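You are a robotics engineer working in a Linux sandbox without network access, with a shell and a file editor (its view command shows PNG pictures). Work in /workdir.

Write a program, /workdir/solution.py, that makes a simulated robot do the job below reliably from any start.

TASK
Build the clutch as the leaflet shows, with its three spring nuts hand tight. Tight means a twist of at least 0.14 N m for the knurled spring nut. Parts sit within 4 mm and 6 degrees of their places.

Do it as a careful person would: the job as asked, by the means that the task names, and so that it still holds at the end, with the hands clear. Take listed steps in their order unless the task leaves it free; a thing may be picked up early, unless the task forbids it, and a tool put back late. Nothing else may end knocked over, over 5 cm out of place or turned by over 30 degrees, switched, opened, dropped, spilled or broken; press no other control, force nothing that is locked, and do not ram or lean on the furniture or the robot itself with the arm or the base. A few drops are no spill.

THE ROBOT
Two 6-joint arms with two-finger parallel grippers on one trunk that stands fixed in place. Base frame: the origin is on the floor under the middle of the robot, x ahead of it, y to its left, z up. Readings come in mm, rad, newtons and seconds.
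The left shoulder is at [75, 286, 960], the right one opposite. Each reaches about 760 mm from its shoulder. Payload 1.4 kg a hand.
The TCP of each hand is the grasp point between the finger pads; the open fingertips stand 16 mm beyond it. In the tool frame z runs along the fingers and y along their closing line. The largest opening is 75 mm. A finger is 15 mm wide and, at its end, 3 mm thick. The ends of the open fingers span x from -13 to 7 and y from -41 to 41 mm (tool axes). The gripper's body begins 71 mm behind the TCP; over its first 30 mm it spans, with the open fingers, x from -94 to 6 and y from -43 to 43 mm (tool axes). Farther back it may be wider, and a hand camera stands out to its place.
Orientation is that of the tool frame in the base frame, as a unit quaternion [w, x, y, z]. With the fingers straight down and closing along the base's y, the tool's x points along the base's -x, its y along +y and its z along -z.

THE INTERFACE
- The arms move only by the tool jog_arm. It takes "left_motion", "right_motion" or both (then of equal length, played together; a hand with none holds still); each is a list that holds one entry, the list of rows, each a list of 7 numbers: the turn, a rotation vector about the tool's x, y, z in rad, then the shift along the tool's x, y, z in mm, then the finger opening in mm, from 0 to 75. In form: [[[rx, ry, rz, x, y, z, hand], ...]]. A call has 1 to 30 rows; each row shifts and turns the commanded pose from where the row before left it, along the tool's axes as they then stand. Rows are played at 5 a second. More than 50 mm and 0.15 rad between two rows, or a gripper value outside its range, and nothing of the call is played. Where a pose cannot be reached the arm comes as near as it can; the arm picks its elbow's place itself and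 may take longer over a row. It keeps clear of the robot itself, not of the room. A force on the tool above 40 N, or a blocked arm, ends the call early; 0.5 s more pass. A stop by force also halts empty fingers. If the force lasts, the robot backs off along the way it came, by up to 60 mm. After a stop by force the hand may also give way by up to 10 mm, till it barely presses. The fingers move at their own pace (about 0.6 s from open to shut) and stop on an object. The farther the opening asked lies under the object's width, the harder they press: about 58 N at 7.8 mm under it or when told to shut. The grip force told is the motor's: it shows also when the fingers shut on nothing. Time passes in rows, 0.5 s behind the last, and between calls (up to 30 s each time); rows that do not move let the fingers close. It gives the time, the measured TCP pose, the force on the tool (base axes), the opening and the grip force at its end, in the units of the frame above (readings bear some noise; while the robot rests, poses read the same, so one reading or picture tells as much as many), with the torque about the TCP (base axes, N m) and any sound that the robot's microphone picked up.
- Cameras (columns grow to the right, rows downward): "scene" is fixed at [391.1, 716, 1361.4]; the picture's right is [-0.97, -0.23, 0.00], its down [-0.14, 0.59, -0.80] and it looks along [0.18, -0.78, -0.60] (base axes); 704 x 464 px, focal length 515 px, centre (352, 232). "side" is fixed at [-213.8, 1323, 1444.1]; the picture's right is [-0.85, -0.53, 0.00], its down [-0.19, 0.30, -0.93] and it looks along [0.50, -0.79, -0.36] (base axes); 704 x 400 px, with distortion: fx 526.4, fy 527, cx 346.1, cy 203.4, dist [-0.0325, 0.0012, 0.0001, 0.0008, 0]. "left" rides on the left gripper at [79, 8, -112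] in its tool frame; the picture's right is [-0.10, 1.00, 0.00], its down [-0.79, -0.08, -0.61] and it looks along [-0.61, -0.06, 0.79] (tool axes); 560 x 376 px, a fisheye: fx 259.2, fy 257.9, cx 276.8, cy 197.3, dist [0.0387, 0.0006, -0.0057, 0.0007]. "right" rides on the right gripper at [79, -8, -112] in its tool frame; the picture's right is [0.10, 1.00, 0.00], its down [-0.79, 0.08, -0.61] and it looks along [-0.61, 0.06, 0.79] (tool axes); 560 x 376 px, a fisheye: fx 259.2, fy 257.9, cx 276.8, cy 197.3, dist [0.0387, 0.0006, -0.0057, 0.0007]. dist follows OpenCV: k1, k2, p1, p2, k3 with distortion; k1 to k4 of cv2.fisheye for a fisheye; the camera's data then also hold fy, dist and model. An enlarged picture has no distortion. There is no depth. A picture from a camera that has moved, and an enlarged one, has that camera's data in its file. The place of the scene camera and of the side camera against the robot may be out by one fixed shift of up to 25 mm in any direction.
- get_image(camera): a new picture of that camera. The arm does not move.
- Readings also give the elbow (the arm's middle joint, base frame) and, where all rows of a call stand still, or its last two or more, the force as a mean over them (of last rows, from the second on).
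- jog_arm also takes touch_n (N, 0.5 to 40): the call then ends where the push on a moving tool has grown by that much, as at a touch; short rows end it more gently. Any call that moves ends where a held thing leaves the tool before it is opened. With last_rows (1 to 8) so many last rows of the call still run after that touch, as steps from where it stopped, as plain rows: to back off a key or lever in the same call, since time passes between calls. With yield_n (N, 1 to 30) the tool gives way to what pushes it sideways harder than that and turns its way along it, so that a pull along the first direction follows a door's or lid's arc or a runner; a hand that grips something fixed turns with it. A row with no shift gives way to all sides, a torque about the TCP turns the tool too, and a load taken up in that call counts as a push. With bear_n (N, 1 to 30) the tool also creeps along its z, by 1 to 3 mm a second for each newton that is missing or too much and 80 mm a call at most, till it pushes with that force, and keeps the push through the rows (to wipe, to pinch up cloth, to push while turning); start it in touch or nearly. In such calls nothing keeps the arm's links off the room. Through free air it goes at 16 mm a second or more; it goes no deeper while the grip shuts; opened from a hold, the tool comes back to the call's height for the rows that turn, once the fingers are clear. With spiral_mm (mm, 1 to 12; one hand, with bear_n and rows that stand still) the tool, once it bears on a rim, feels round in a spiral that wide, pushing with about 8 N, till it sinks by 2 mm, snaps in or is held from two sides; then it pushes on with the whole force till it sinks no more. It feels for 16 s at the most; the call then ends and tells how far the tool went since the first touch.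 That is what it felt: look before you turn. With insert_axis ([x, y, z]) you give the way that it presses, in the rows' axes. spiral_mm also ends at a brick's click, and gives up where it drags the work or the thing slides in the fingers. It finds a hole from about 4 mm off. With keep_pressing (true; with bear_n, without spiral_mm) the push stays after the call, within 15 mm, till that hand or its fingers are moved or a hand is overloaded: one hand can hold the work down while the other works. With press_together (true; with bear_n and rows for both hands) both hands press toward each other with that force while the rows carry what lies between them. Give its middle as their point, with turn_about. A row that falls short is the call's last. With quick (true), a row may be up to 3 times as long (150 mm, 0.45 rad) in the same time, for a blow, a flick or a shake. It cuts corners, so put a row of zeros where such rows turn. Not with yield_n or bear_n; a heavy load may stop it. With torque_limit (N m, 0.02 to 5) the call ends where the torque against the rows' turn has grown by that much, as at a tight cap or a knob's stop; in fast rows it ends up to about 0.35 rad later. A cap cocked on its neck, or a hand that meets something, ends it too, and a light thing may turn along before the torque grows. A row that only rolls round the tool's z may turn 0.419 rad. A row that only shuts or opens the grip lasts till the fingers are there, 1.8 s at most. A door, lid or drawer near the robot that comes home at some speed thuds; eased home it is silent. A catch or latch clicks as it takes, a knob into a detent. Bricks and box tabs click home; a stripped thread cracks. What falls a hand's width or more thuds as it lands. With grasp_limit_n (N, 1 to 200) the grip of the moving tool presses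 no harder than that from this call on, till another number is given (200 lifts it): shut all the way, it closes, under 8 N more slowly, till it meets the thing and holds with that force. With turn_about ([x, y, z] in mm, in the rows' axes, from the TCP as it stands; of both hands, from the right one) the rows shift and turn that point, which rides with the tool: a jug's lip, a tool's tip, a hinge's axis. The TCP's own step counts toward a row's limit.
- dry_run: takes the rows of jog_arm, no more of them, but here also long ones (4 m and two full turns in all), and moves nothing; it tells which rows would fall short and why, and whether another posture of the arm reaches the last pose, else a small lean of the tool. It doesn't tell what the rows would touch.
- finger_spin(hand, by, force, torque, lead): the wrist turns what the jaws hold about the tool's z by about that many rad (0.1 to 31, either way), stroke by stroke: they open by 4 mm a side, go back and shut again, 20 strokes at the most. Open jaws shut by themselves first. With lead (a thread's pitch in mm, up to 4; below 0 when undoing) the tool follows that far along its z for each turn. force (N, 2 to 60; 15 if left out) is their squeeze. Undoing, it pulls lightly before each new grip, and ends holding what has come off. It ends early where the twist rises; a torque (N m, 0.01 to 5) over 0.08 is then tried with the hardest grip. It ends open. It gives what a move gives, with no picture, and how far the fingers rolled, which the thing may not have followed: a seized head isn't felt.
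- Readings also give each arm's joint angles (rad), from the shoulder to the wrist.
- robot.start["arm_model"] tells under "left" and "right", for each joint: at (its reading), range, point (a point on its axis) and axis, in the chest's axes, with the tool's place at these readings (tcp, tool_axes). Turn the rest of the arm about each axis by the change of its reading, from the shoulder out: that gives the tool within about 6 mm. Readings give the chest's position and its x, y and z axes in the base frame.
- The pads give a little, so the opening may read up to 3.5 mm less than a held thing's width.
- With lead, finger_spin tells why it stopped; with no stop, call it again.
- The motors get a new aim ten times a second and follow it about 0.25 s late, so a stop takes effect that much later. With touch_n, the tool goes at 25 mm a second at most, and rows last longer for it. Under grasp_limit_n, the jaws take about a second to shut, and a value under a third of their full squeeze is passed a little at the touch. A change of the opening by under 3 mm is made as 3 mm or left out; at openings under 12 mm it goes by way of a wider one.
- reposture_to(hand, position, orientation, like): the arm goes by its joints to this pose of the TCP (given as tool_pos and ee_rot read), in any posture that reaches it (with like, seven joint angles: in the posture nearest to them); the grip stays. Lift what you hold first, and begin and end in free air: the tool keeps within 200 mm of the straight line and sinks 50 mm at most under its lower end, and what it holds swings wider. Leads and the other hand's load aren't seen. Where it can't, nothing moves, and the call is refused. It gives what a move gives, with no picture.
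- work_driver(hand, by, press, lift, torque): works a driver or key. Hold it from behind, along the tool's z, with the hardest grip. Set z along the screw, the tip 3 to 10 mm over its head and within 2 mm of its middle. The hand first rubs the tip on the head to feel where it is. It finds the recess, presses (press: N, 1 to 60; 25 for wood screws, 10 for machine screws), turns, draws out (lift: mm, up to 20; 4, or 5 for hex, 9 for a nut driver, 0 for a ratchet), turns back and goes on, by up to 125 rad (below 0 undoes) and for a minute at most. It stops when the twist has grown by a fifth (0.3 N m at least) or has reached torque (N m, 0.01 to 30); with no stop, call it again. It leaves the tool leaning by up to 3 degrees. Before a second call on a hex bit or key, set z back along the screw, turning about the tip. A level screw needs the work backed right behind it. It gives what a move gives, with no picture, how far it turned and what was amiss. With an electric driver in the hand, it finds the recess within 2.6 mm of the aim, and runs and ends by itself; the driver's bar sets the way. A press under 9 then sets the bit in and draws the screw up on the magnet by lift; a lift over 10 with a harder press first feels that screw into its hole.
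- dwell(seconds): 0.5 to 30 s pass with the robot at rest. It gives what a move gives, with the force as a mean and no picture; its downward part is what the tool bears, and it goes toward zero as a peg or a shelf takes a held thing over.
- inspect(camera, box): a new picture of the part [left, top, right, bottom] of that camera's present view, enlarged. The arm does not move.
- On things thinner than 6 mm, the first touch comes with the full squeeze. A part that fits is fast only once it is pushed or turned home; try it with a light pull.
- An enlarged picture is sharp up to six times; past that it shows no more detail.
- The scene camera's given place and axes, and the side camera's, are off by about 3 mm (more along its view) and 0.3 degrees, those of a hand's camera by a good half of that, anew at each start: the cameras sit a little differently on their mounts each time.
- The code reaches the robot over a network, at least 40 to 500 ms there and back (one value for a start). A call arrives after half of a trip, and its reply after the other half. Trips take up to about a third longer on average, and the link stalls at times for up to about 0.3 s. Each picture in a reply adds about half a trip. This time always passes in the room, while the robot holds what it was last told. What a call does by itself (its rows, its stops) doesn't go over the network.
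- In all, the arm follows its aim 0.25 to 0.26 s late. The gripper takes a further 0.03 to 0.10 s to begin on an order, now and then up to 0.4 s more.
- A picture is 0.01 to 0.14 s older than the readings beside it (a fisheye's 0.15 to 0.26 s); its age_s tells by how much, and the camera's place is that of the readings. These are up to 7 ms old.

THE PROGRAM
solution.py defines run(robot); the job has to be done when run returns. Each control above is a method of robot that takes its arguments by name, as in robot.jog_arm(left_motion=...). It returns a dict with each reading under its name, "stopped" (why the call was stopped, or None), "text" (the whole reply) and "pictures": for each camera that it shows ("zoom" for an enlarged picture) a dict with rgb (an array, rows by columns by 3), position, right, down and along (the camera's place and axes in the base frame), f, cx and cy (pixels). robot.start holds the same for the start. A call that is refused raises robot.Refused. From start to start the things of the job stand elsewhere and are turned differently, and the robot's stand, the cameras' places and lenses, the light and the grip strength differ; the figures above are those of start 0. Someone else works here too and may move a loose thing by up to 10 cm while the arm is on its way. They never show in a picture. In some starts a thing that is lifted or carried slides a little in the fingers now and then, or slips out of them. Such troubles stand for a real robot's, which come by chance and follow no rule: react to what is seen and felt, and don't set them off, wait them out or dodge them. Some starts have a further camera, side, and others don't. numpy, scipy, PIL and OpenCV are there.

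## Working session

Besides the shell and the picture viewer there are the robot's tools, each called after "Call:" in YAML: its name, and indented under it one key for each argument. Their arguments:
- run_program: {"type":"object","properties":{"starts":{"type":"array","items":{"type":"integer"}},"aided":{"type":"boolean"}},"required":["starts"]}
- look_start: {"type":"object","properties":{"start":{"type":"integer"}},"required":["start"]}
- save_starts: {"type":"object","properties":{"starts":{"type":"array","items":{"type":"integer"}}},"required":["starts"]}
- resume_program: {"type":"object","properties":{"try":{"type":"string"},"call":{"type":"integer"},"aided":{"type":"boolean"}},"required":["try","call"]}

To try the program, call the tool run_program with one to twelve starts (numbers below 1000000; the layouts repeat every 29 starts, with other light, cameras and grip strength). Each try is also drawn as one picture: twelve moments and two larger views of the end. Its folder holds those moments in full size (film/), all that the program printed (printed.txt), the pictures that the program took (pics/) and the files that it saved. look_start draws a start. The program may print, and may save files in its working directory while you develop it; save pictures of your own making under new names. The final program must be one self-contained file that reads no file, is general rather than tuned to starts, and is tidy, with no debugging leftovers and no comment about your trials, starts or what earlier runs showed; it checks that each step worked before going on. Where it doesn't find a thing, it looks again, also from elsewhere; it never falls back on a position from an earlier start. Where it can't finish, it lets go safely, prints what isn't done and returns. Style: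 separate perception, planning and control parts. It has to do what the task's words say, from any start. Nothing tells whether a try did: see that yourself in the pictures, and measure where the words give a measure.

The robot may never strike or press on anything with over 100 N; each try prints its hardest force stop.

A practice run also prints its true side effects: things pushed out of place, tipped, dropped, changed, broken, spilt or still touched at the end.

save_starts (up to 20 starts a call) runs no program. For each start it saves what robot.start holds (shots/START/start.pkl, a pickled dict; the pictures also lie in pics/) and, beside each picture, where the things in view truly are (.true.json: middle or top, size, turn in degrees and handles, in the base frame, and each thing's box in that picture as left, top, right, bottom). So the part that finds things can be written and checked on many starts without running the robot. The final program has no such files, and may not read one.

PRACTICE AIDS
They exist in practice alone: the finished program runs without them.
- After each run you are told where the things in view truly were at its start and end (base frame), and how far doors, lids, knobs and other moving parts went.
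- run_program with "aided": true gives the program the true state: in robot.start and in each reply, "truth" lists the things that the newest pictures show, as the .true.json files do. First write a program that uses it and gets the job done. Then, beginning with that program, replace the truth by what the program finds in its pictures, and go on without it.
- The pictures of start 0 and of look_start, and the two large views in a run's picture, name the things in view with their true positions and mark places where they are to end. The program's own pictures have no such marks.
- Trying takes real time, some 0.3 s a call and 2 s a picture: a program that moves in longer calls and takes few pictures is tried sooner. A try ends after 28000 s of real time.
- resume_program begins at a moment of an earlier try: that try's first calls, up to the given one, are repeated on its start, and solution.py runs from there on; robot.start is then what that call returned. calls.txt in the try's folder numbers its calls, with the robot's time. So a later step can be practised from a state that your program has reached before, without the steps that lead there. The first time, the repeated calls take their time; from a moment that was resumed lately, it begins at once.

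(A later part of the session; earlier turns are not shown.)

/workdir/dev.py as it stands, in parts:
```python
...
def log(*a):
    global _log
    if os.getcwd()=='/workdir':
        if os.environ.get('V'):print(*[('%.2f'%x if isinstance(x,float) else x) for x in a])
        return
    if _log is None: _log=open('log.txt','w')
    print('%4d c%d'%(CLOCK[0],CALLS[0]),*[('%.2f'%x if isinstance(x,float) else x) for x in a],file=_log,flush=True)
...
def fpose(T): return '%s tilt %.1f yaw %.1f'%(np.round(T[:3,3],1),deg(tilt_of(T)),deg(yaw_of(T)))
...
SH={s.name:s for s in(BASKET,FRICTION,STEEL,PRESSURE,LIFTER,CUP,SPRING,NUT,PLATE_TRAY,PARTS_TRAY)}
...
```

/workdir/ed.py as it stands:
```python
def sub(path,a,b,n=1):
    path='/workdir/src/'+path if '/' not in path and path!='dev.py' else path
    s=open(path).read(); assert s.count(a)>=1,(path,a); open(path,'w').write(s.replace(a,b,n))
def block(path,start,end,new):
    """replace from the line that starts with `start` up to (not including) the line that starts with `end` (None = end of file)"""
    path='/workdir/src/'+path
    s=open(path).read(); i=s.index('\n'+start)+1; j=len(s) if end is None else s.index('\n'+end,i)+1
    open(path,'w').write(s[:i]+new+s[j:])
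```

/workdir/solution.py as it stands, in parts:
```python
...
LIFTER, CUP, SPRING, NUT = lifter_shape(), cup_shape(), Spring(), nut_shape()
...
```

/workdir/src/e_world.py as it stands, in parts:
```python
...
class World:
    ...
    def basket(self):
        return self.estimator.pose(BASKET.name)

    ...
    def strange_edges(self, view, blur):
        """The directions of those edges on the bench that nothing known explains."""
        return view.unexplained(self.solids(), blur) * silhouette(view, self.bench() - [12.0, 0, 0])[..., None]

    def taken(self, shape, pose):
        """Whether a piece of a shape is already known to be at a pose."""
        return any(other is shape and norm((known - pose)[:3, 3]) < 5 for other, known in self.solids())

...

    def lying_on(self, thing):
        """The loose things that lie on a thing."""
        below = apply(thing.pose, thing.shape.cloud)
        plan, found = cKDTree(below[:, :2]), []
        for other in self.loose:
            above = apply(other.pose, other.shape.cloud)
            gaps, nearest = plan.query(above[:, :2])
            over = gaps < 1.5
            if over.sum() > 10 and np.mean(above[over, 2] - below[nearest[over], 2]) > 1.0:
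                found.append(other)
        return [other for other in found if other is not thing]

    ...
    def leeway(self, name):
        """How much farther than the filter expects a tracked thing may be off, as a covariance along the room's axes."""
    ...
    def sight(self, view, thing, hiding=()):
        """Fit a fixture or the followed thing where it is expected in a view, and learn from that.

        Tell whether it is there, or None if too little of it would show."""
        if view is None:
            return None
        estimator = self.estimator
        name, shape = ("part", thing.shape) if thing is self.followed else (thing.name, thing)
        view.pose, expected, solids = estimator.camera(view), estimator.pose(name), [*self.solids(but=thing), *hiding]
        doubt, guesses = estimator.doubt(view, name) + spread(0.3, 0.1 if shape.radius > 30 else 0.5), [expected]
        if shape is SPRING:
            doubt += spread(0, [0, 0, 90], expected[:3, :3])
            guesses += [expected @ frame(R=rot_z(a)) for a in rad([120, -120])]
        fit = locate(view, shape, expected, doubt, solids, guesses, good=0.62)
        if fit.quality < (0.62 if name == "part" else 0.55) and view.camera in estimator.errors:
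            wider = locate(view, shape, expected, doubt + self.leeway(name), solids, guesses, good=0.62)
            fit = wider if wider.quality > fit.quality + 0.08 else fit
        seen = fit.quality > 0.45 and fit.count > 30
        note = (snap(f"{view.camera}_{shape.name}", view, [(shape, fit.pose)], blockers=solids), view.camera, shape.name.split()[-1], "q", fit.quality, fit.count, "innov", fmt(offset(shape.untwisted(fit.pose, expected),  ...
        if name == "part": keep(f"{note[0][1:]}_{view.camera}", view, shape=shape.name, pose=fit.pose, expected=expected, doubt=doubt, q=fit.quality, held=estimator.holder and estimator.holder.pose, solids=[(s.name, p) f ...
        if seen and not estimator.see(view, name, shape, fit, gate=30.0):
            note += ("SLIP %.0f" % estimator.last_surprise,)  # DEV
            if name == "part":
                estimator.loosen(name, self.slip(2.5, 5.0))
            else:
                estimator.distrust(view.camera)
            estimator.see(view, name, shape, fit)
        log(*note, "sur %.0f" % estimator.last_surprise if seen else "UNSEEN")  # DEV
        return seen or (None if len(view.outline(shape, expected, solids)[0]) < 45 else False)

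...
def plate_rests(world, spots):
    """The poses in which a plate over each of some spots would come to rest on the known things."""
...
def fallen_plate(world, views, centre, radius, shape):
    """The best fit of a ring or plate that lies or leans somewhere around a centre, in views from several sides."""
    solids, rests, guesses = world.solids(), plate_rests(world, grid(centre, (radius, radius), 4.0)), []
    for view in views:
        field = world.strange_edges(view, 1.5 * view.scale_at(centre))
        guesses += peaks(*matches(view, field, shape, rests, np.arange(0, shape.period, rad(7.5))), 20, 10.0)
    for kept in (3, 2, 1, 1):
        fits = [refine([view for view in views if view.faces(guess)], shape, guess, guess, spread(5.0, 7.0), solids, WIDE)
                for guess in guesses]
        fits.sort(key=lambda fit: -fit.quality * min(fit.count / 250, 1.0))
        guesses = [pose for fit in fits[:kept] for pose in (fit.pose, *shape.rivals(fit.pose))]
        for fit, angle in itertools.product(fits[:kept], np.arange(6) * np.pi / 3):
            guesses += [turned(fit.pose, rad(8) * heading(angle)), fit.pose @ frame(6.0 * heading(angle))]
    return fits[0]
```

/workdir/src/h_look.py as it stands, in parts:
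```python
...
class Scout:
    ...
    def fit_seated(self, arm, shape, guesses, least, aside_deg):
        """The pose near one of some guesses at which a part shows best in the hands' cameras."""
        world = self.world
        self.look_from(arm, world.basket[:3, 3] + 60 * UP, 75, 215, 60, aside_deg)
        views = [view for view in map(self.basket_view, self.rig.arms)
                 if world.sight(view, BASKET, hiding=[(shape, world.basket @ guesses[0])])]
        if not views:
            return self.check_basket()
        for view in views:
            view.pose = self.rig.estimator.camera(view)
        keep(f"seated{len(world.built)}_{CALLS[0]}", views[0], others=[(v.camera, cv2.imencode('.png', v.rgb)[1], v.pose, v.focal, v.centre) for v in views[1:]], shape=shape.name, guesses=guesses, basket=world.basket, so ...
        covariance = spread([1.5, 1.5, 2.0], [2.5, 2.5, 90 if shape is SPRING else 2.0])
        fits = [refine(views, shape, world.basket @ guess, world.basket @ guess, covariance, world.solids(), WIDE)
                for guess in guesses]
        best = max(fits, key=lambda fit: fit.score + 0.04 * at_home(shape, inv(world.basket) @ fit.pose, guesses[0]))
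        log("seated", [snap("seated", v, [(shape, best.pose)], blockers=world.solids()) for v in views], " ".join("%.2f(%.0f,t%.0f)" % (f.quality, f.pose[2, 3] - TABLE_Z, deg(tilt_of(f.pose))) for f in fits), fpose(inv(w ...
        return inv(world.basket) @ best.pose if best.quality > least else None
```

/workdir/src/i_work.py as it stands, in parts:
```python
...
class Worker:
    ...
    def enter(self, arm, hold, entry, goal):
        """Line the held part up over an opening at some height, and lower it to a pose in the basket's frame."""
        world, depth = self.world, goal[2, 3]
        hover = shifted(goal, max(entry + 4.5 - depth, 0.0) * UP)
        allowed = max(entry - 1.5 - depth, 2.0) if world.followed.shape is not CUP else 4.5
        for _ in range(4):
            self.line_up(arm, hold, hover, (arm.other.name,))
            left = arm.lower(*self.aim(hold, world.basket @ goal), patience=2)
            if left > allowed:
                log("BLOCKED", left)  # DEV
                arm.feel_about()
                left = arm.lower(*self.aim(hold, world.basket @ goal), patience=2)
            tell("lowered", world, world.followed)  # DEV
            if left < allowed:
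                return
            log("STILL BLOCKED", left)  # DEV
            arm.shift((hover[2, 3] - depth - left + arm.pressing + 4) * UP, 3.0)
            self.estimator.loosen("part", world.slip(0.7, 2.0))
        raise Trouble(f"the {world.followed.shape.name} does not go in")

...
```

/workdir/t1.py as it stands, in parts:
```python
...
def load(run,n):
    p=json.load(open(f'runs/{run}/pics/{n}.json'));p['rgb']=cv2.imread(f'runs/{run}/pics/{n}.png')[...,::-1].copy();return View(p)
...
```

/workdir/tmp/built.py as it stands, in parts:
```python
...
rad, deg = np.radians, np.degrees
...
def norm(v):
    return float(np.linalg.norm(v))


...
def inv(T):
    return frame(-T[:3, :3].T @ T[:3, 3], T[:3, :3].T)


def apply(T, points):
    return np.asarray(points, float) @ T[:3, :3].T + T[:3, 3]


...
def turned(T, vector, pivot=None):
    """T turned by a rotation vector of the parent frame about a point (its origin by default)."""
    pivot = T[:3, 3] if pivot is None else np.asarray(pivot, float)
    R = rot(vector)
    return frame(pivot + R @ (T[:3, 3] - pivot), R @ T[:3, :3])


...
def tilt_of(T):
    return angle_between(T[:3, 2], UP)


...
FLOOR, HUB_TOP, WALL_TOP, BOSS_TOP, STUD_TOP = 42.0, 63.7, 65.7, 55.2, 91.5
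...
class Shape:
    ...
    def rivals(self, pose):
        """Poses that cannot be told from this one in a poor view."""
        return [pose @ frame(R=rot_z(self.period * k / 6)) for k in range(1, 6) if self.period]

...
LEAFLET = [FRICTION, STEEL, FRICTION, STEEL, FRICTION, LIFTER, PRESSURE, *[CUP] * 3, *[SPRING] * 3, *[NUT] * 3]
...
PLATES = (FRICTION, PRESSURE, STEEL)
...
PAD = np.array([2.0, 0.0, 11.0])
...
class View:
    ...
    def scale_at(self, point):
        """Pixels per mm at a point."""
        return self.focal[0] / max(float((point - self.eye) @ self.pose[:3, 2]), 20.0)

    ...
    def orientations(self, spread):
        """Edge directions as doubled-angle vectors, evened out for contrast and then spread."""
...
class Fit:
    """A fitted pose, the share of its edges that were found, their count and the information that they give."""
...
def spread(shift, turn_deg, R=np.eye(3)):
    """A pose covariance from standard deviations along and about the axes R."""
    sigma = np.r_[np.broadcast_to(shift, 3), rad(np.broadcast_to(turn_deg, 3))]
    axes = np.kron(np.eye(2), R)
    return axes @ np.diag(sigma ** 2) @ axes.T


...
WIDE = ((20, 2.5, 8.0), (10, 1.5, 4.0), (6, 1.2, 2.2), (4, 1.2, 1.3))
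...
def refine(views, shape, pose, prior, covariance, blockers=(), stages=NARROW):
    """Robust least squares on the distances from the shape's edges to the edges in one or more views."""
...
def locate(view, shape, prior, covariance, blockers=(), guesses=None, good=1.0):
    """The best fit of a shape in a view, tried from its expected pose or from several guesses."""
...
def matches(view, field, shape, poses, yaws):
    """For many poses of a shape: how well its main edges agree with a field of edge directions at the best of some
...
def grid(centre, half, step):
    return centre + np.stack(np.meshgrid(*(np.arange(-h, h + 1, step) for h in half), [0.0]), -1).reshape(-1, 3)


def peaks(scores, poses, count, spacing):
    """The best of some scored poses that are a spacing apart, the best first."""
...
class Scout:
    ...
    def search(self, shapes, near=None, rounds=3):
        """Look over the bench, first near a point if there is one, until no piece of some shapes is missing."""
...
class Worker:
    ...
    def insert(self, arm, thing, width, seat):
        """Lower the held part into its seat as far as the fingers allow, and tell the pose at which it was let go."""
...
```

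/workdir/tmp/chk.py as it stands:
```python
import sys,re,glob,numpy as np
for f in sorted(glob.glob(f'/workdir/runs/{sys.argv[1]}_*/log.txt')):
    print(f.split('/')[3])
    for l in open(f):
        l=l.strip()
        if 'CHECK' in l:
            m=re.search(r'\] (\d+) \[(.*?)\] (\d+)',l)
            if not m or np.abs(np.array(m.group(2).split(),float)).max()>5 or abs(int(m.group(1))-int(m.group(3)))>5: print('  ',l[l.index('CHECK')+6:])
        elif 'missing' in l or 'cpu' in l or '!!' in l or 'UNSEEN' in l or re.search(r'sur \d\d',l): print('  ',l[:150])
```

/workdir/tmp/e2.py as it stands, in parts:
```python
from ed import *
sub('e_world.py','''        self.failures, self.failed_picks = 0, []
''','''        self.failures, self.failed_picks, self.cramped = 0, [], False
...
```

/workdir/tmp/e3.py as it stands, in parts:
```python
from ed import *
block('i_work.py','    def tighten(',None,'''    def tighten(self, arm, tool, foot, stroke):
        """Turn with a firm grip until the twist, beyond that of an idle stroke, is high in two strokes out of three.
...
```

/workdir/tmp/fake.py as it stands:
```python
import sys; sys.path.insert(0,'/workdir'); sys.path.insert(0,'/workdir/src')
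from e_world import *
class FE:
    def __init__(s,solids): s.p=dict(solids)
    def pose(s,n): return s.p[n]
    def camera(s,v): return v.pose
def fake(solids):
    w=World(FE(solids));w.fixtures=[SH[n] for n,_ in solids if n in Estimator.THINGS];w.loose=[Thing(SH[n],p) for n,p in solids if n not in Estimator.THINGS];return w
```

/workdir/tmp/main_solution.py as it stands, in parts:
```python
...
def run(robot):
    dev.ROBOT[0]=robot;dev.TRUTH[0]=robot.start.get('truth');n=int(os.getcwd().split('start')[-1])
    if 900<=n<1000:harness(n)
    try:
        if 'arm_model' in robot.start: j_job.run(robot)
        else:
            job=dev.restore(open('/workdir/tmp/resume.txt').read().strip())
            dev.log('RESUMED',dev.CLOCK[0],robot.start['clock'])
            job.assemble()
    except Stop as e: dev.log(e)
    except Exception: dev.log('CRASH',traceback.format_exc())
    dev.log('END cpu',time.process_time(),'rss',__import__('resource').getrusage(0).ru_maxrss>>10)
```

```bash
cd /workdir && cat > tmp/e1.py <<'E'
from ed import *
sub('e_world.py','''    """The best fit of a ring or plate that lies or leans somewhere around a centre, in views from several sides."""
    solids, rests, guesses = world.solids(), plate_rests(world, grid(centre, (radius, radius), 4.0)), []
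    for view in views:
        field = world.strange_edges(view, 1.5 * view.scale_at(centre))
        guesses += peaks(*matches(view, field, shape, rests, np.arange(0, shape.period, rad(7.5))), 20, 10.0)
''','''    """The best fit of a ring or plate that lies or leans somewhere around a centre, in views from several sides.

    It shows by edges that nothing known explains, but over the basket its edges are lost among the known ones."""
    solids, rests, guesses = world.solids(), plate_rests(world, grid(centre, (radius, radius), 4.0)), []
    for view in views:
        blur, yaws = 1.5 * view.scale_at(centre), np.arange(0, shape.period, rad(7.5))
        guesses += peaks(*matches(view, world.strange_edges(view, blur), shape, rests, yaws), 20, 10.0)
        for pose in peaks(*matches(view, view.orientations(blur), shape, rests, yaws), 2, 6.0):
            guesses += [pose, *shape.rivals(pose)]
''')
E
PYTHONPATH=. python3 tmp/e1.py; cat > tmp/w3.py <<'E'
import sys,glob,time,copy,re; sys.path.insert(0,'/workdir/tmp')
from fake import *
def world(solids):
    w=fake(solids);B=w.basket
    ins=[t for t in w.loose if norm((t.pose-B)[:2,3])<30 and t.pose[2,3]>775];w.built=[(t.shape,inv(B)@t.pose) for t in ins];w.loose=[t for t in w.loose if t not in ins];return w
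def seated(p):
    v,e=load(p);V=[v]
    for cam,png,pose,focal,centre in e['others']:
        o=copy.copy(v);o.cache={};o.camera,o.rgb,o.pose,o.focal,o.centre=cam,cv2.imdecode(png,1),pose,focal,centre;o.size=np.array(o.rgb.shape[1::-1]);V.append(o)
    return V,e
if __name__=='__main__':
  if sys.argv[1]=='f':
    for p in sorted(glob.glob('runs/*/views/fallen*_0.pkl')):
        V=[load(q) for q in sorted(glob.glob(p[:-5]+'*.pkl'))];e=V[0][1];V=[v for v,_ in V];w=world(e['solids']);t=time.time()
        f=fallen_plate(w,V,w.basket[:3,3],124,SH[e['shape']]);print(p[5:],e['shape'],'%.2f'%f.quality,f.count,fpose(inv(w.basket)@f.pose),'%.0fs'%(time.time()-t),flush=True)
    for p in sorted(glob.glob('runs/036_start2034/views/seated4*.pkl')):
        V,e=seated(p);w=world(e['solids']);t=time.time()
        f=fallen_plate(w,V,w.basket[:3,3],24,SH[e['shape']]);print(p[5:],e['shape'],'%.2f'%f.quality,f.count,fpose(inv(w.basket)@f.pose),'%.0fs'%(time.time()-t),flush=True)
  else:
    for p in sorted(glob.glob('runs/036_start29[01]*/views/seated[012356]_*.pkl')):
        V,e=seated(p);w=world(e['solids']);S=SH[e['shape']];k=int(re.search(r'seated(\d+)',p).group(1));B=w.basket
        if k==6:continue
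        f=refine(V,S,B@e['guesses'][0],B@e['guesses'][0],spread(1.5,2),w.solids(),WIDE);w.built.append((S,inv(B)@f.pose));N=LEAFLET[k+1]
        f=fallen_plate(w,V,B[:3,3],24,N);print(p[14:],'absent',N.name,'%.2f'%f.quality,f.count,fpose(inv(w.basket)@f.pose),w.taken(N,f.pose),flush=True)
E
(timeout 560 python3 tmp/w3.py f > tmp/y0.txt 2>&1 & timeout 560 python3 tmp/w3.py n > tmp/y1.txt 2>&1; wait); cat tmp/y0.txt tmp/y1.txt | sed 's/\/views//; s/.pkl//'
```

```text
031_start910/fallen422_0 friction plate 0.73 396 [ 32.4 -83.2  40.3] tilt 37.5 yaw 29.4 13s
031_start911/fallen359_0 friction plate 0.74 792 [ 14.4 -72.8  42.9] tilt 43.5 yaw 29.4 15s
031_start914/fallen426_0 friction plate 0.75 392 [63.  -3.6 45.9] tilt 46.4 yaw 118.5 13s
031_start915/fallen445_0 friction plate 0.79 383 [ -0.9 -42.4  64.7] tilt 28.4 yaw 28.3 14s
036_start2034/fallen327_0 friction plate 0.72 687 [ 0.9 -6.3 65.7] tilt 1.8 yaw 127.8 18s
036_start2034/fallen374_0 friction plate 0.73 691 [ 0.8 -6.5 65.7] tilt 1.8 yaw 82.8 18s
036_start2034/fallen432_0 friction plate 0.72 1055 [ 1.1 -6.1 65.3] tilt 1.7 yaw 82.7 19s
036_start2034/fallen506_0 friction plate 0.72 724 [ 0.5 -6.5 65.8] tilt 1.9 yaw 82.9 18s
036_start2034/fallen559_0 friction plate 0.73 702 [ 0.9 -6.5 65.7] tilt 1.8 yaw 82.8 17s
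036_start2034/fallen601_0 friction plate 0.72 1046 [ 1.2 -6.1 65.3] tilt 1.7 yaw 82.7 18s
036_start2034/seated4_303 friction plate 0.77 760 [ 1.2 -6.3 65.5] tilt 1.8 yaw 82.5 9s
036_start2034/seated4_306 friction plate 0.77 767 [ 1.3 -6.2 65.5] tilt 1.8 yaw 82.5 9s
036_start2034/seated4_309 friction plate 0.78 768 [ 1.3 -6.3 65.5] tilt 1.8 yaw 82.6 9s
2900/seated0_90 absent steel plate 0.42 461 [ 1.  -2.6 65.2] tilt 1.4 yaw 115.7 False
2900/seated1_139 absent friction plate 0.44 233 [ 1.1 -0.2 43.5] tilt 0.3 yaw 146.2 True
2900/seated2_201 absent steel plate 0.55 203 [ 0.2  0.1 48.4] tilt 0.8 yaw 104.6 True
2900/seated3_238 absent friction plate 0.31 754 [ 1.2 -1.3 64.2] tilt 0.8 yaw 135.5 False
2900/seated5_383 absent pressure plate 0.37 473 [ 3.2 -1.  51.5] tilt 3.0 yaw -159.7 False
2904/seated0_92 absent steel plate 0.43 230 [-4.4 -7.  68.5] tilt 0.1 yaw 108.8 False
2904/seated1_133 absent friction plate 0.35 272 [ 1.3 -2.2 44.3] tilt 2.3 yaw 134.1 True
2904/seated2_177 absent steel plate 0.55 204 [-0.1 -0.4 48.6] tilt 1.1 yaw 99.6 True
2904/seated3_238 absent friction plate 0.28 761 [ 2.   0.5 63.2] tilt 1.8 yaw 133.3 False
2904/seated5_428 absent pressure plate 0.34 480 [-0.5 -2.1 54.5] tilt 2.5 yaw 179.2 False
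2909/seated0_141 absent steel plate 0.55 244 [-0.4  0.4 43.6] tilt 1.3 yaw -10.6 False
2909/seated1_178 absent friction plate 0.56 226 [-0.2  1.2 42.1] tilt 1.1 yaw 0.7 True
2909/seated2_218 absent steel plate 0.59 282 [-0.7  1.  48.4] tilt 1.2 yaw -10.0 True
2909/seated3_267 absent friction plate 0.32 773 [-0.3 -1.6 64.7] tilt 1.0 yaw 1.2 False
2909/seated5_352 absent pressure plate 0.44 282 [-22.9  -7.   66.7] tilt 17.1 yaw 33.3 False
2912/seated0_82 absent steel plate 0.39 464 [ 1.4 -0.7 63. ] tilt 2.4 yaw 23.3 False
2912/seated1_138 absent friction plate 0.48 230 [-0.3 -1.1 43.4] tilt 2.6 yaw 44.4 True
2912/seated2_178 absent steel plate 0.62 235 [-0.5 -0.3 48.3] tilt 1.1 yaw 15.1 True
2912/seated3_219 absent friction plate 0.34 389 [ -6.6 -23.3  68.9] tilt 16.3 yaw 54.0 False
2912/seated5_312 absent pressure plate 0.41 486 [-0.8 -1.9 52.8] tilt 3.1 yaw 114.4 False
```

```bash
cd /workdir && cat > tmp/e1.py <<'E'
from ed import *
sub('e_world.py','''                for guess in guesses]
        fits.sort(key=lambda fit: -fit.quality * min(fit.count / 250, 1.0))
''','''                for guess in guesses]
        fits = [Fit(fit.pose) if world.in_basket(fit.pose) else fit for fit in fits]
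        fits.sort(key=lambda fit: -fit.quality * min(fit.count / 250, 1.0))
''')
sub('e_world.py','''    def lying_on(self, thing):''','''    def in_basket(self, pose):
        """Whether a plate at a pose would lie flat down in the basket, where the stack can pass for it."""
        place = (pose - self.basket)[:3, 3]
        return norm(place[:2]) < 4 and place[2] < HUB_TOP - 5 and tilt_of(pose) < rad(4)

    def lying_on(self, thing):''')
sub('e_world.py','''            wider = locate(view, shape, expected, doubt + self.leeway(name), solids, guesses, good=0.62)
''','''            if shape in PLATES and estimator.holder:
                pivot = apply(estimator.holder.pose, PAD)
                guesses += [turned(expected, a * expected[:3, 2], pivot) for a in rad([-5, 5, -10, 10])]
            wider = locate(view, shape, expected, doubt + self.leeway(name), solids, guesses, good=0.62)
''')
sub('h_look.py','''        log("seated", [snap''','''        if shape in PLATES and best.quality < 0.6:
            best = max(best, fallen_plate(world, views, world.basket[:3, 3], 24, shape), key=lambda fit: fit.quality)
        log("seated", [snap''')
E
PYTHONPATH=. python3 tmp/e1.py; python3 chk.py | grep -v ' top '; echo runs/036_start2034/cp/4.pkl | sed 's|^|/workdir/|' > tmp/resume.txt; ls runs/036_start2034/cp; sed -n 245,252p runs/036_start2034/calls.txt | cut -c1-100; for r in 036_start2049 036_start2920; do echo == $r; grep -B22 -A3 -m1 "TROUBLE the spring cup has not" runs/$r/log.txt | grep -v "travel\|^--\|basket q" | cut -c1-250; done
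```

```text
0.pkl
1.pkl
2.pkl
3.pkl
4.pkl
245 357.2 s jog_arm
246 358.6 s jog_arm
247 360.7 s jog_arm
248 360.9 s inspect
249 361.4 s inspect
250 365.1 s jog_arm
251 365.3 s inspect
252 365.9 s inspect
== 036_start2049
 532 c387   lower -0.4,-0.0,-20.7/-4 0.6,0.3,-18.4/-3 0.0,0.7,-16.7/-2 -0.7,0.1,-15.7/-0 -0.5,-0.0,-12.4/-0 -0.5,-0.4,-10.4/1 0.1,0.0,-5.9/-1 -0.0,-0.2,-2.9/-1 -0.2,-0.2,-1.1/0 0.5,-0.2,0.4/-0 turn [0.1 0.  0. ]
 532 c387   settle 0 [ 0.5 -0.2 -0.1] [0.1 0.  0. ] -> [ 0.5 -0.2 -0.1] [0.1 0.  0. ] press -0.3 
 532 c389 #192 right cup q 0.78 115 innov [-0.1  0.   0.2] [ 0.4 -0.2  0. ] sur 2
 532 c390 #194 left cup q 0.63 69 innov [-0.1 -0.   0. ] [-0. -0. -0.] sur 0
 532 c390   lined [ 0.1  0.2 -0.4] [-0.1  0.1  0.1]
 539 c396   lower 0.1,0.2,-8.1/-0 -0.3,-0.3,-4.7/-1 -1.4,0.3,-3.7/1 -1.3,-0.2,-3.9/5 -1.4,-0.5,-3.5/6 -1.3,-0.7,-3.4/7 -1.4,-0.6,-3.4/7 turn [-0.3  0.6  0.1]
 539 c397 #195 right cup q 0.79 115 innov [0.1 0.1 0.1] [ 0.4 -0.4  0. ] sur 4
 539 c397 release [-0.5 24.  69. ] tilt 0.7 yaw -150.2
 546 c403 seated ['#198', '#199'] 0.43(46,t2) 0.44(68,t5) 0.30(66,t19) 0.65(67,t14) 0.73(67,t17) 0.47(67,t15) 0.36(66,t16) 0.34(66,t12) 0.43(68,t5) [-0.3 23.6 66.6] tilt 16.7 yaw -150.1
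 552 c406 seated ['#202', '#203'] 0.38(48,t3) 0.61(67,t13) 0.30(64,t17) 0.46(70,t14) 0.75(67,t19) 0.68(67,t18) 0.28(65,t15) 0.28(66,t12) 0.42(68,t4) [-0.6 22.9 66.8] tilt 18.7 yaw -150.0
 561 c410 seated ['#206', '#207'] 0.41(47,t2) 0.61(66,t12) 0.32(63,t14) 0.68(66,t15) 0.72(66,t17) 0.69(66,t16) 0.41(66,t18) 0.25(67,t18) 0.47(68,t6) [-0.5 24.  66.4] tilt 16.9 yaw -150.1
 561 c410 TROUBLE the spring cup has not gone home 
== 036_start2920
 807 c608 #269 left cup q 0.72 62 innov [ 0.1 -0.3  0.5] [ 0.1  0.1 -0. ] sur 8
 807 c608   lined [-0.2  0.6  0.6] [ 0.2 -0.2  0.1]
 815 c615   lower -0.2,0.6,-9.7/-3 -0.3,0.3,-6.5/-4 -0.4,0.3,-6.0/-1 -1.2,0.6,-5.3/1 -1.0,-0.4,-5.3/4 -1.0,-0.7,-5.2/6 -0.8,-0.9,-5.3/7 -1.1,-0.6,-5.5/7 turn [-0.3  0.6  0. ]
 815 c615 BLOCKED 5.50
 819 c616   felt about 3.00 -0.07
 823 c617   felt about 5.00 0.31
 826 c618   felt about 7.00 1.51
 828 c620   lower -2.0,-1.5,-3.9/6 -1.3,-1.4,-4.1/7 -1.1,-1.3,-4.4/7 turn [-0.4  0.5 -0.3]
 828 c621 #270 right cup q 0.72 55 innov [-4.2 -2.3  0.7] [-5.2  8.8  0. ] SLIP 169 sur 4
 828 c621 release [ 20.5 -13.7  68.4] tilt 9.2 yaw 110.9
 837 c627 seated ['#273', '#274'] 0.38(49,t1) 0.66(67,t14) 0.31(66,t14) 0.36(68,t16) 0.71(67,t17) 0.71(67,t17) 0.37(67,t13) 0.31(66,t18) 0.43(69,t5) [ 21.3 -12.6  67.2] tilt 17.1 yaw 110.7
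 840 c630 seated ['#277', '#278'] 0.33(49,t2) 0.49(68,t9) 0.26(67,t14) 0.37(68,t16) 0.68(67,t16) 0.71(67,t17) 0.48(67,t12) 0.33(68,t14) 0.48(69,t4) [ 21.4 -12.4  67.3] tilt 16.7 yaw 110.7
 844 c633 seated ['#281', '#282'] 0.33(49,t1) 0.63(67,t15) 0.32(66,t16) 0.38(67,t12) 0.70(67,t17) 0.69(67,t17) 0.48(67,t14) 0.27(65,t16) 0.45(68,t7) [ 21.5 -12.6  67. ] tilt 17.2 yaw 110.7
 844 c633 TROUBLE the spring cup has not gone home 
```

```bash
cd /workdir && python3 - <<'E'
import glob,re
rows=[]
for f in sorted(glob.glob('/workdir/runs/03[026]_*/log.txt')):
    L=open(f).read().split('\n'); cur=None
    for l in L:
        if 'MOVE' in l:
            cur=None
            if 'MOVE spring cup' in l: cur=dict(run=f[14:27].replace('_start','_').rstrip('/'),low='',rel=None,t='',goal='',bl=0,lined='');rows.append(cur)
        if cur:
            if ' placing ' in l: cur['goal']=l.split(']')[0].split()[-1]+' p'+l.split('pitch')[1].split()[0]
            if '  lower ' in l and not cur['rel']: cur['low']=l.split('lower')[1].split('turn')[0].split()
            if 'lined' in l: cur['lined']=l.split('lined')[1].split(']')[0]
            if 'BLOCKED' in l: cur['bl']+=1
            if ' release ' in l: cur['rel']=float(l.split(']')[0].split()[-1]);cur['tilt']=l.split('tilt')[1].split()[0]
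            if 'TROUBLE' in l: cur['t']=l.split('TROUBLE')[1][:45]
            if 'CHECKPOINT' in l: cur=None
rows=[r for r in rows if r['rel']]
print(len(rows),sorted(round(r['rel'],0) for r in rows))
for r in rows:
    if r['rel']>67.3 or r['t'] or r['bl']: print(r['run'],r['goal'],'rel',r['rel'],r['tilt'],'bl',r['bl'],' '.join(r['low'][-5:]),r['t'])
E
grep -A60 -m1 "TROUBLE the spring cup has not" runs/036_start2049/log.txt | grep -v "travel\|^--\|basket q\|tray q" | cut -c1-200 | head -50
```

```text
83 [56.0, 56.0, 57.0, 57.0, 57.0, 58.0, 58.0, 59.0, 59.0, 59.0, 59.0, 59.0, 59.0, 59.0, 59.0, 59.0, 59.0, 59.0, 59.0, 59.0, 59.0, 59.0, 59.0, 59.0, 59.0, 59.0, 59.0, 60.0, 60.0, 60.0, 60.0, 60.0, 60.0, 60.0, 60.0, 60.0, 60.0, 60.0, 60.0, 60.0, 60.0, 60.0, 60.0, 60.0, 60.0, 60.0, 60.0, 60.0, 60.0, 61.0, 61.0, 61.0, 61.0, 61.0, 61.0, 62.0, 62.0, 62.0, 62.0, 62.0, 62.0, 62.0, 62.0, 62.0, 63.0, 63.0, 64.0, 64.0, 64.0, 65.0, 65.0, 65.0, 65.0, 66.0, 66.0, 66.0, 66.0, 67.0, 67.0, 68.0, 68.0, 69.0, 69.0]
030_233 58.3 p35 rel 60.3 0.3 bl 1 -0.2,-0.3,-2.2/4 -0.2,-0.4,-2.3/5 -0.2,-0.4,-2.2/6 -0.6,-0.1,-2.0/7 -0.4,0.0,-2.0/7 
030_233 65.8 p54 rel 68.0 0.4 bl 0 -0.6,-0.4,-2.6/4 -1.0,-0.2,-2.4/5 -0.8,-0.8,-2.3/6 -1.1,-0.5,-2.1/7 -0.9,-1.3,-2.2/7 
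030_233 60.8 p45 rel 60.0 5.4 bl 1 -0.6,-0.5,-1.2/1 -0.8,-0.3,0.7/0 
030_236 56.4 p75 rel 55.8 0.4 bl 1 1.0,0.3,-3.1/0 0.7,0.8,-2.9/3 0.8,0.1,-1.1/2 0.9,-0.2,0.7/1 
032_297 59. p45 rel 61.7 6.5 bl 1 -0.9,0.0,-6.6/4 -0.7,0.3,-4.8/5 -0.1,-1.1,-4.5/7 -0.2,-0.6,-3.4/6 -0.8,0.4,-2.9/6 
032_297 60.3 p35 rel 60.7 0.1 bl 1 0.9,0.4,-10.9/-6 0.9,0.2,-9.4/-5 0.5,0.4,-5.1/-6 -0.3,0.3,-0.8/-7 -0.3,0.3,-0.5/-7 
032_302 60. p30 rel 59.4 0.1 bl 1 0.3,0.2,0.6/-3 
032_302 60.9 p35 rel 59.5 0.9 bl 1 -0.3,0.6,1.4/-3 
032_311 60.2 p45 rel 59.1 0.3 bl 1 0.9,-0.1,1.1/-3 
032_314 58.6 p50 rel 57.4 0.2 bl 1 0.2,-0.3,-2.8/4 0.3,-0.3,-2.7/5 0.6,-0.6,-0.8/4 0.1,0.3,-1.1/5 -0.1,0.5,1.3/3 
036_2049 65.6 p30 rel 69.0 0.7 bl 0 -1.4,0.3,-3.7/1 -1.3,-0.2,-3.9/5 -1.4,-0.5,-3.5/6 -1.3,-0.7,-3.4/7 -1.4,-0.6,-3.4/7  the spring cup has not gone home 
036_2056 59.2 p45 rel 59.6 0.2 bl 1 0.9,-0.3,-12.5/-2 -0.7,-0.5,-10.1/-2 0.3,-0.2,-7.2/-2 0.2,-0.5,-5.0/-1 -0.0,-0.0,-0.5/-2 
036_2900 66.3 p50 rel 68.7 0.3 bl 0 -0.7,-0.6,-2.2/4 -0.8,-0.4,-2.2/5 -0.7,-0.7,-2.1/6 -0.7,-0.7,-2.2/7 -0.4,-1.1,-2.4/7 
036_2900 59.5 p35 rel 60.2 0.2 bl 1 0.9,1.1,-0.9/-1 -0.3,0.2,-0.9/-0 -0.2,0.1,-0.7/1 
036_2904 67.2 p61 rel 65.3 0.8 bl 1 -0.8,0.4,-3.3/-9 -1.1,-0.6,-2.0/-7 -1.2,-1.2,-1.5/-6 -1.7,-1.0,-0.7/-5 -1.1,-1.8,2.0/-7 
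036_2920 64.8 p60 rel 63.8 0.1 bl 1 -0.5,-0.1,-9.2/-1 -0.3,0.2,-5.4/-2 -0.4,-0.1,-5.0/1 -0.3,0.0,-2.1/1 0.0,0.1,1.0/-0 
036_2920 63.1 p80 rel 68.4 9.2 bl 1 -2.0,-1.5,-3.9/6 -1.3,-1.4,-4.1/7 -1.1,-1.3,-4.4/7  the spring cup has not gone home 
036_2920 60.4 p59 rel 62.8 1.3 bl 2 -2.1,-1.7,-0.5/-1 
 561 c410 TROUBLE the spring cup has not gone home 
 572 c416 #210 right cup q 0.84 120 innov [-0.4 -0.2  1.7] [0.1 0.1 0. ] sur 0
 581 c420 #212 right cup q 0.72 118 innov [-0.4 -0.2  0.8] [-0.  -0.1 -0. ] sur 1
 589 c423 #214 right cup q 0.70 125 innov [-0.1 -0.3  0. ] [0.  0.2 0.1] sur 1
 589 c423 MOVE spring cup [ 564.7 -142.4  807.1] tilt 17.6 yaw 33.8 right cost 0.92 pitch 27 rest False
 603 c427 #215 right cup q 0.72 114 innov [-1.1  1.5 -0. ] [-0.2  0.2  0. ] sur 0
 605 c429 #216 right cup q 0.77 112 innov [-0.1  0.2  0.4] [-0.1  0.2  0. ] sur 0
 607 c430   settle 1 [-1.3 -2.2 -7.3] [-0.4  0.7 -0.1] -> [0.5 0.1 1. ] [ 0.  -0.2  0.2] press -2.4 
 614 c437   lower 0.5,0.1,-24.3/-2 -1.0,-0.7,-21.6/-0 -0.8,-0.5,-16.5/-0 -0.4,-0.3,-9.7/-2 1.8,1.0,-1.3/-5 0.5,0.5,-2.4/-3 -1.3,-0.4,-1.4/-2 -0.5,0.3,1.3/-3 turn [-0.   0.3 -0.2]
 614 c438 #217 right cup q 0.75 120 innov [ 0.5 -0.9  0.5] [-0.  0. -0.] sur 1
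 617 c441   settle 3 [-0.3 -0.2  2.2] [-0.1  0.3 -0.2] -> [-0.4  0.4  0.4] [ 0.1 -0.1 -0.1] press -4.7 
 619 c442 grip 24.90 expected 25.00 False
 621 c444 #218 right cup q 0.42 111 innov [-3.2  0.  -4.5] [-1.7  1.3 -0.1] UNSEEN
 621 c444 TROUBLE the spring cup does not sit well in the hand 
 624 c446 #219 right cup q 0.53 114 innov [-4.1 -2.  -5.8] [-5.6 10.6  0.8] sur 3
 630 c449 #221 right cup q 0.79 110 innov [ 2.2 -0.9 -1.1] [-5.8 -3.7  0. ] SLIP 99 sur 2
 634 c451   settle 2 [ -1.2   0.5 -18.3] [5.8 3.3 0.1] -> [-0.5 -1.3 -0.7] [ 0.1  0.4 -0.3] press -1.9 
 638 c455   lower -0.5,-1.3,-11.4/-2 -0.1,-1.4,-8.6/-2 -0.0,-1.0,-5.6/-2 -0.7,1.0,-3.2/-1 -0.3,0.5,-0.7/-1 turn [-0.1 -0.2  0. ]
 651 c464 #224 right cup q 0.82 144 innov [0.  0.  0.3] [ 0.1  0.1 -0. ] sur 0
 651 c464 MOVE spring cup [ 415.8 -340.3  749. ] tilt 0.0 yaw 0.0 right cost 0.78 pitch 30 rest False
 655 c466 #225 right cup q 0.77 127 innov [0.3 0.2 0.3] [-0.1 -0.   0. ] sur 0
 657 c468 #226 right cup q 0.30 133 innov [ 2.4 -2.1  5.1] [ 1.8  1.5 -0. ] UNSEEN
 657 c468 TROUBLE the spring cup is no longer where it was 
 664 c472 search ['spring cup'] [ 416. -340.  740.]
 669 c475 #229 identify_small 0.83 spring cup [ 479.3 -404.   749.1] tilt 0.2 yaw -0.0
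 676 c478 #231 right cup q 0.72 142 innov [-0.1  0.1  0.5] [0.  0.1 0. ] sur 0
 676 c478 MOVE spring cup [ 479.6 -403.9  749. ] tilt 0.0 yaw -0.0 right cost 0.78 pitch 30 rest False
 680 c480 #232 right cup q 0.75 126 innov [ 0.1  0.1 -0.1] [-0.2  0.1  0. ] sur 0
 682 c482 #233 right cup q 0.76 130 innov [-0.  -0.2 -0.1] [-0.   0.1 -0. ] sur 0
 685 c485   settle 3 [-1.1 -0.3 -1.6] [-0.  -0.1 -0.2] -> [0.8 0.2 1.2] [-0.1  0.1  0.1] press -2.8 
 689 c489   lower 0.8,0.2,-15.1/-3 -1.4,0.6,-13.3/0 -0.8,-0.4,-8.7/1 1.5,-0.2,-1.9/-1 0.4,-0.5,-0.5/-0 turn [-0.  -0.3 -0. ]
 689 c490 #234 right cup q 0.77 138 innov [ 0.2  0.8 -0. ] [-0.1  0.   0. ] sur 1
 689 c490   settle 0 [ 0.6  0.3 -0.4] [-0.  -0.3  0. ] -> [ 0.6  0.3 -0.4] [-0.  -0.3  0. ] press -0.4 
 691 c491 grip 24.00 expected 25.00 False
 694 c493 #235 right cup q 0.78 119 innov [-0.1 -0.5  0. ] [-0.  0.  0.] sur 0
 694 c493 in hand [-0.  -0.   0.6] [ 0.2 -0.2 -0.1]
 694 c493 placing [ 0.9 24.5 64.3] tilt 0.0 yaw -130.0 pitch 30 cost 1.03
```

```bash
cd /workdir && cat > tmp/e1.py <<'E'
from ed import *
sub('i_work.py','''        allowed = max(entry - 1.5 - depth, 2.0) if world.followed.shape is not CUP else 4.5
''','''        allowed = np.clip(entry - 1.5 - depth, 2.0, 4.5 if world.followed.shape is CUP else np.inf)
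''')
E
PYTHONPATH=. python3 tmp/e1.py; cp src/e_world.py tmp/e_world_full.py; sed -i 's/for a in rad(\[-5, 5, -10, 10\])\]/for a in rad([])]/' src/e_world.py; diff src/e_world.py tmp/e_world_full.py; sed 's/            job.assemble()/            [job.fit_next() for _ in range(1)]/' tmp/main_solution.py > solution.py
```

```text
174c174
<                 guesses += [turned(expected, a * expected[:3, 2], pivot) for a in rad([])]
---
>                 guesses += [turned(expected, a * expected[:3, 2], pivot) for a in rad([-5, 5, -10, 10])]
```

Call:
resume_program:
  try: "036_start2034"
  call: 249

```text
start 2034: the program ran to its end; ended at 362 s after 0 calls; force stops 0; side effects: none; picture: runs/037_start2034/film.png
truly, at the start (base frame, mm): clutch basket middle [665.0, 45.0, 786.0], turned -82.0 degrees; friction plate middle [524.0, 228.0, 760.0], turned -89.0 degrees; steel plate middle [521.0, 378.0, 759.0], turned -89.0 degrees; friction plate middle [671.0, 381.0, 760.0], turned -89.0 degrees; steel plate middle [674.0, 231.0, 759.0], turned -89.0 degrees; friction plate middle [670.0, -140.0, 760.0], turned -90.0 degrees; clutch lifter middle [558.0, -274.0, 759.0], turned -108.0 degrees; pressure plate middle [696.0, -321.0, 766.0], turned 65.0 degrees; spring cup middle [488.0, -49.0, 751.0], turned 9.0 degrees; clutch spring middle [433.0, -134.0, 748.0], turned 90.0 degrees; spring cup middle [485.0, -161.0, 760.0], turned -5.0 degrees; clutch spring middle [541.0, -167.0, 765.0], turned 154.0 degrees; spring cup middle [452.0, -318.0, 760.0], turned -28.0 degrees; clutch spring middle [585.0, -350.0, 765.0], turned 155.0 degrees; knurled spring nut middle [553.0, -126.0, 755.0], turned 119.0 degrees; knurled spring nut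 middle [537.0, -342.0, 755.0], turned 172.0 degrees
truly, at the end (base frame, mm): clutch basket middle [665.0, 45.0, 786.0], turned -82.0 degrees; friction plate middle [666.0, 46.0, 789.0], turned -37.0 degrees; steel plate middle [665.0, 45.0, 786.0], turned 158.0 degrees; friction plate middle [665.0, 46.0, 784.0], turned -172.0 degrees; steel plate middle [667.0, 45.0, 791.0], turned -55.0 degrees; friction plate middle [670.0, -140.0, 760.0], turned -90.0 degrees; clutch lifter middle [558.0, -274.0, 759.0], turned -108.0 degrees; pressure plate middle [696.0, -321.0, 766.0], turned 65.0 degrees; spring cup middle [488.0, -49.0, 751.0], turned 9.0 degrees; clutch spring middle [433.0, -134.0, 748.0], turned 90.0 degrees; spring cup middle [485.0, -161.0, 760.0], turned -5.0 degrees; clutch spring middle [541.0, -167.0, 765.0], turned 154.0 degrees; spring cup middle [452.0, -318.0, 760.0], turned -28.0 degrees; clutch spring middle [585.0, -350.0, 765.0], turned 155.0 degrees; knurled spring nut middle [553.0, -126.0, 755.0], turned 119.0 degrees; knurled spring nut middle [537.0, -342.0, 755.0], turned 172.0 degrees
```

```bash
cd /workdir && cat runs/037_start2034/log.txt | cut -c1-200; sed -n 60,85p dev.py
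```

```text
   0 c0 CRASH Traceback (most recent call last):
  File "solution.py", line 34, in run
    if 'arm_model' in robot.start: j_job.run(robot)
                                   ~~~~~~~~~^^^^^^^
  File "/workdir/src/j_job.py", line 179, in run
    job = Job(robot)
  File "/workdir/src/j_job.py", line 16, in __init__
    self.rig = Rig(robot)
               ~~~^^^^^^^
  File "/workdir/src/g_control.py", line 269, in __init__
    self.arms = {name: Arm(self, name, k) for name, k in kinematics.items()}
                       ~~~^^^^^^^^^^^^^^^
  File "/workdir/src/g_control.py", line 31, in __init__
    self.lens = View(name, rig.robot.start["pictures"][name])
                           ~~~~~~~~~~~~~~~~~~~~~~~~~~~^^^^^^
KeyError: 'left'

   0 c0 END cpu 0.70 rss 86
    if tool=='jog_arm':LAST[0]=r
    _rep(tool,r)

class _P(pickle.Pickler):
    def persistent_id(s,o):
        if o is ROBOT[0]:return('robot',)
        if isinstance(o,Shape) and o.name in SH:return('shape',o.name)
        if isinstance(o,Hand):return('hand',o.gap)
class _U(pickle.Unpickler):
    def persistent_load(s,p): return ROBOT[0] if p[0]=='robot' else SH[p[1]] if p[0]=='shape' else hand(p[1])
def checkpoint(job,name):
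    if os.getcwd()=='/workdir':return
    os.makedirs('cp',exist_ok=True)
    for v in [a.lens for a in job.rig.arms.values()]+list(job.rig.fixed.values()):v.cache={}
    _P(open(f'cp/{name}.pkl','wb')).dump((job,CALLS[0],CLOCK[0],TB[0]));log('CHECKPOINT',name)
def restore(path):
    job,CALLS[0],CLOCK[0],TB[0]=_U(open(path,'rb')).load();return job
```

```bash
cd /workdir && sed -i "s/if 'arm_model' in robot.start: j_job/if 'left' in robot.start.get('pictures',{}) and robot.start.get('clock',0)<1: j_job/; s/robot.start\['clock'\])/robot.start.get('clock'))/" tmp/main_solution.py && sed 's/            job.assemble()/            [job.fit_next() for _ in range(1)]/' tmp/main_solution.py > solution.py; tail -12 solution.py
```

```text
def run(robot):
    dev.ROBOT[0]=robot;dev.TRUTH[0]=robot.start.get('truth');n=int(os.getcwd().split('start')[-1])
    if 900<=n<1000:harness(n)
    try:
        if 'left' in robot.start.get('pictures',{}) and robot.start.get('clock',0)<1: j_job.run(robot)
        else:
            job=dev.restore(open('/workdir/tmp/resume.txt').read().strip())
            dev.log('RESUMED',dev.CLOCK[0],robot.start.get('clock'))
            [job.fit_next() for _ in range(1)]
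    except Stop as e: dev.log(e)
    except Exception: dev.log('CRASH',traceback.format_exc())
    dev.log('END cpu',time.process_time(),'rss',__import__('resource').getrusage(0).ru_maxrss>>10)
```

Call:
resume_program:
  try: "036_start2034"
  call: 249

```text
start 2034: the program ran to its end; ended at 436 s after 55 calls; force stops 0; side effects: none; picture: runs/038_start2034/film.png
truly, at the start (base frame, mm): clutch basket middle [665.0, 45.0, 786.0], turned -82.0 degrees; friction plate middle [524.0, 228.0, 760.0], turned -89.0 degrees; steel plate middle [521.0, 378.0, 759.0], turned -89.0 degrees; friction plate middle [671.0, 381.0, 760.0], turned -89.0 degrees; steel plate middle [674.0, 231.0, 759.0], turned -89.0 degrees; friction plate middle [670.0, -140.0, 760.0], turned -90.0 degrees; clutch lifter middle [558.0, -274.0, 759.0], turned -108.0 degrees; pressure plate middle [696.0, -321.0, 766.0], turned 65.0 degrees; spring cup middle [488.0, -49.0, 751.0], turned 9.0 degrees; clutch spring middle [433.0, -134.0, 748.0], turned 90.0 degrees; spring cup middle [485.0, -161.0, 760.0], turned -5.0 degrees; clutch spring middle [541.0, -167.0, 765.0], turned 154.0 degrees; spring cup middle [452.0, -318.0, 760.0], turned -28.0 degrees; clutch spring middle [585.0, -350.0, 765.0], turned 155.0 degrees; knurled spring nut middle [553.0, -126.0, 755.0], turned 119.0 degrees; knurled spring nut middle [537.0, -342.0, 755.0], turned 172.0 degrees
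truly, at the end (base frame, mm): clutch basket middle [665.0, 45.0, 786.0], turned -82.0 degrees; friction plate middle [666.0, 46.0, 789.0], turned -37.0 degrees; steel plate middle [665.0, 45.0, 786.0], turned 158.0 degrees; friction plate middle [665.0, 46.0, 784.0], turned -172.0 degrees; steel plate middle [667.0, 45.0, 791.0], turned -55.0 degrees; friction plate middle [665.0, 45.0, 794.0], turned -36.0 degrees; clutch lifter middle [558.0, -274.0, 759.0], turned -108.0 degrees; pressure plate middle [696.0, -321.0, 766.0], turned 65.0 degrees; spring cup middle [488.0, -49.0, 751.0], turned 9.0 degrees; clutch spring middle [433.0, -134.0, 748.0], turned 90.0 degrees; spring cup middle [485.0, -161.0, 760.0], turned -5.0 degrees; clutch spring middle [541.0, -167.0, 765.0], turned 154.0 degrees; spring cup middle [452.0, -318.0, 760.0], turned -28.0 degrees; clutch spring middle [585.0, -350.0, 765.0], turned 155.0 degrees; knurled spring nut middle [553.0, -126.0, 755.0], turned 119.0 degrees; knurled spring nut middle [537.0, -342.0, 755.0], turned 172.0 degrees
```

```bash
cd /workdir && cp tmp/e_world_full.py src/e_world.py; cat runs/038_start2034/log.txt | grep -v "travel\|basket q\|tray q\|settle" | cut -c1-220 | head -90
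```

```text
 360 c249 RESUMED 360.70 361.40
 364 c252 #2 right plate q 0.78 396 innov [0.9 0.2 0.9] [-0.2 -0.1  0. ] sur 3
 364 c252 MOVE friction plate [ 669.9 -138.3  758. ] tilt 0.0 yaw 0.1 right cost 4.95 pitch 55 rest False
 374 c255 #3 right plate q 0.75 396 innov [ 3.7 -4.5 -0.1] [-0.3  0.  -0.5] sur 3
 376 c257 #4 right plate q 0.75 354 innov [ 0.9 -1.3  0.2] [-0.   0.1 -0.1] sur 2
 382 c262   lower 0.1,0.7,-7.2/-3 -0.4,1.0,-2.1/-3 -0.4,0.2,-1.2/-2 -0.2,-0.2,-0.4/-2 turn [ 0.1 -0.1  0. ]
 382 c263 #5 right plate q 0.65 214 innov [-0.4  1.7 -1.8] [0.1 0.  0.2] sur 12
 392 c271   lower 0.0,0.0,-3.0/6 0.0,0.3,-3.0/5 turn [-0.  -0.1 -0. ]
 394 c272 grip 10.60 expected 13.50 True
 396 c274 #6 right plate q 0.81 76 innov [ 0.2 -0.4 -0.1] [0.8 1.3 0.3] sur 2
 396 c274 in hand [-4.3  0.5  0.7] [-0.5  0.5  0.4]
 396 c274 placing [-0.  -0.  72.6] tilt 0.0 yaw 135.0 pitch 55 cost 1.88
 407 c278 #8 right plate q 0.78 75 innov [ 0.1  0.1 -0.1] [-0.1  0.1  0. ] sur 1
 407 c279 #10 left plate q 0.71 214 innov [-2.6 -3.8  1.1] [-0.4 -0.8 -8. ] SLIP 70 sur 3
 421 c289   lower 0.3,0.9,-26.1/-3 -0.3,0.6,-21.4/-1 -0.3,0.1,-12.5/-3 0.1,0.0,-4.6/-4 -0.6,-0.3,-2.8/-1 0.9,-0.6,0.8/-2 turn [-0.  -0.1  0.1]
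 422 c291 #12 right plate q 0.76 76 innov [-0.7  0.5  0.5] [ 0.3 -0.3  0. ] sur 5
 422 c292 #14 left plate q 0.79 217 innov [-0.6  0.5 -0.1] [ 0.2 -0.1  0.2] sur 5
 422 c292   lined [ 1.6 -2.2  0.2] [-0.4  0.2 -0.2]
 425 c295 #16 right plate q 0.77 97 innov [-0.1  0.   0. ] [ 0.1 -0.1  0. ] sur 1
 425 c295   lined [ 0.3 -1.1  1.2] [-0.1 -0.  -0. ]
 427 c297 #18 right plate q 0.73 101 innov [-0.1  0.   0. ] [ 0.1 -0.1  0. ] sur 1
 427 c297   lined [ 0.1 -0.6  2.1] [-0.1  0.  -0. ]
 427 c297   lower 0.1,-0.6,2.1/-4 turn [-0.1  0.  -0. ]
 427 c298 #19 right plate q 0.70 108 innov [-0.1  0.1  0. ] [ 0.1 -0.1  0. ] sur 1
 427 c298 release [-0.7 -0.1 70.5] tilt 0.1 yaw 135.0
 435 c304 seated ['#22', '#23'] 0.70(52,t0) 0.35(64,t1) 0.37(58,t7) 0.37(57,t6) 0.36(58,t7) 0.37(57,t5) 0.36(58,t7) 0.39(58,t7) [ 0.2 -0.4 52.4] tilt 0.4 yaw 135.2
 435 c304 END cpu 5.58 rss 174
```

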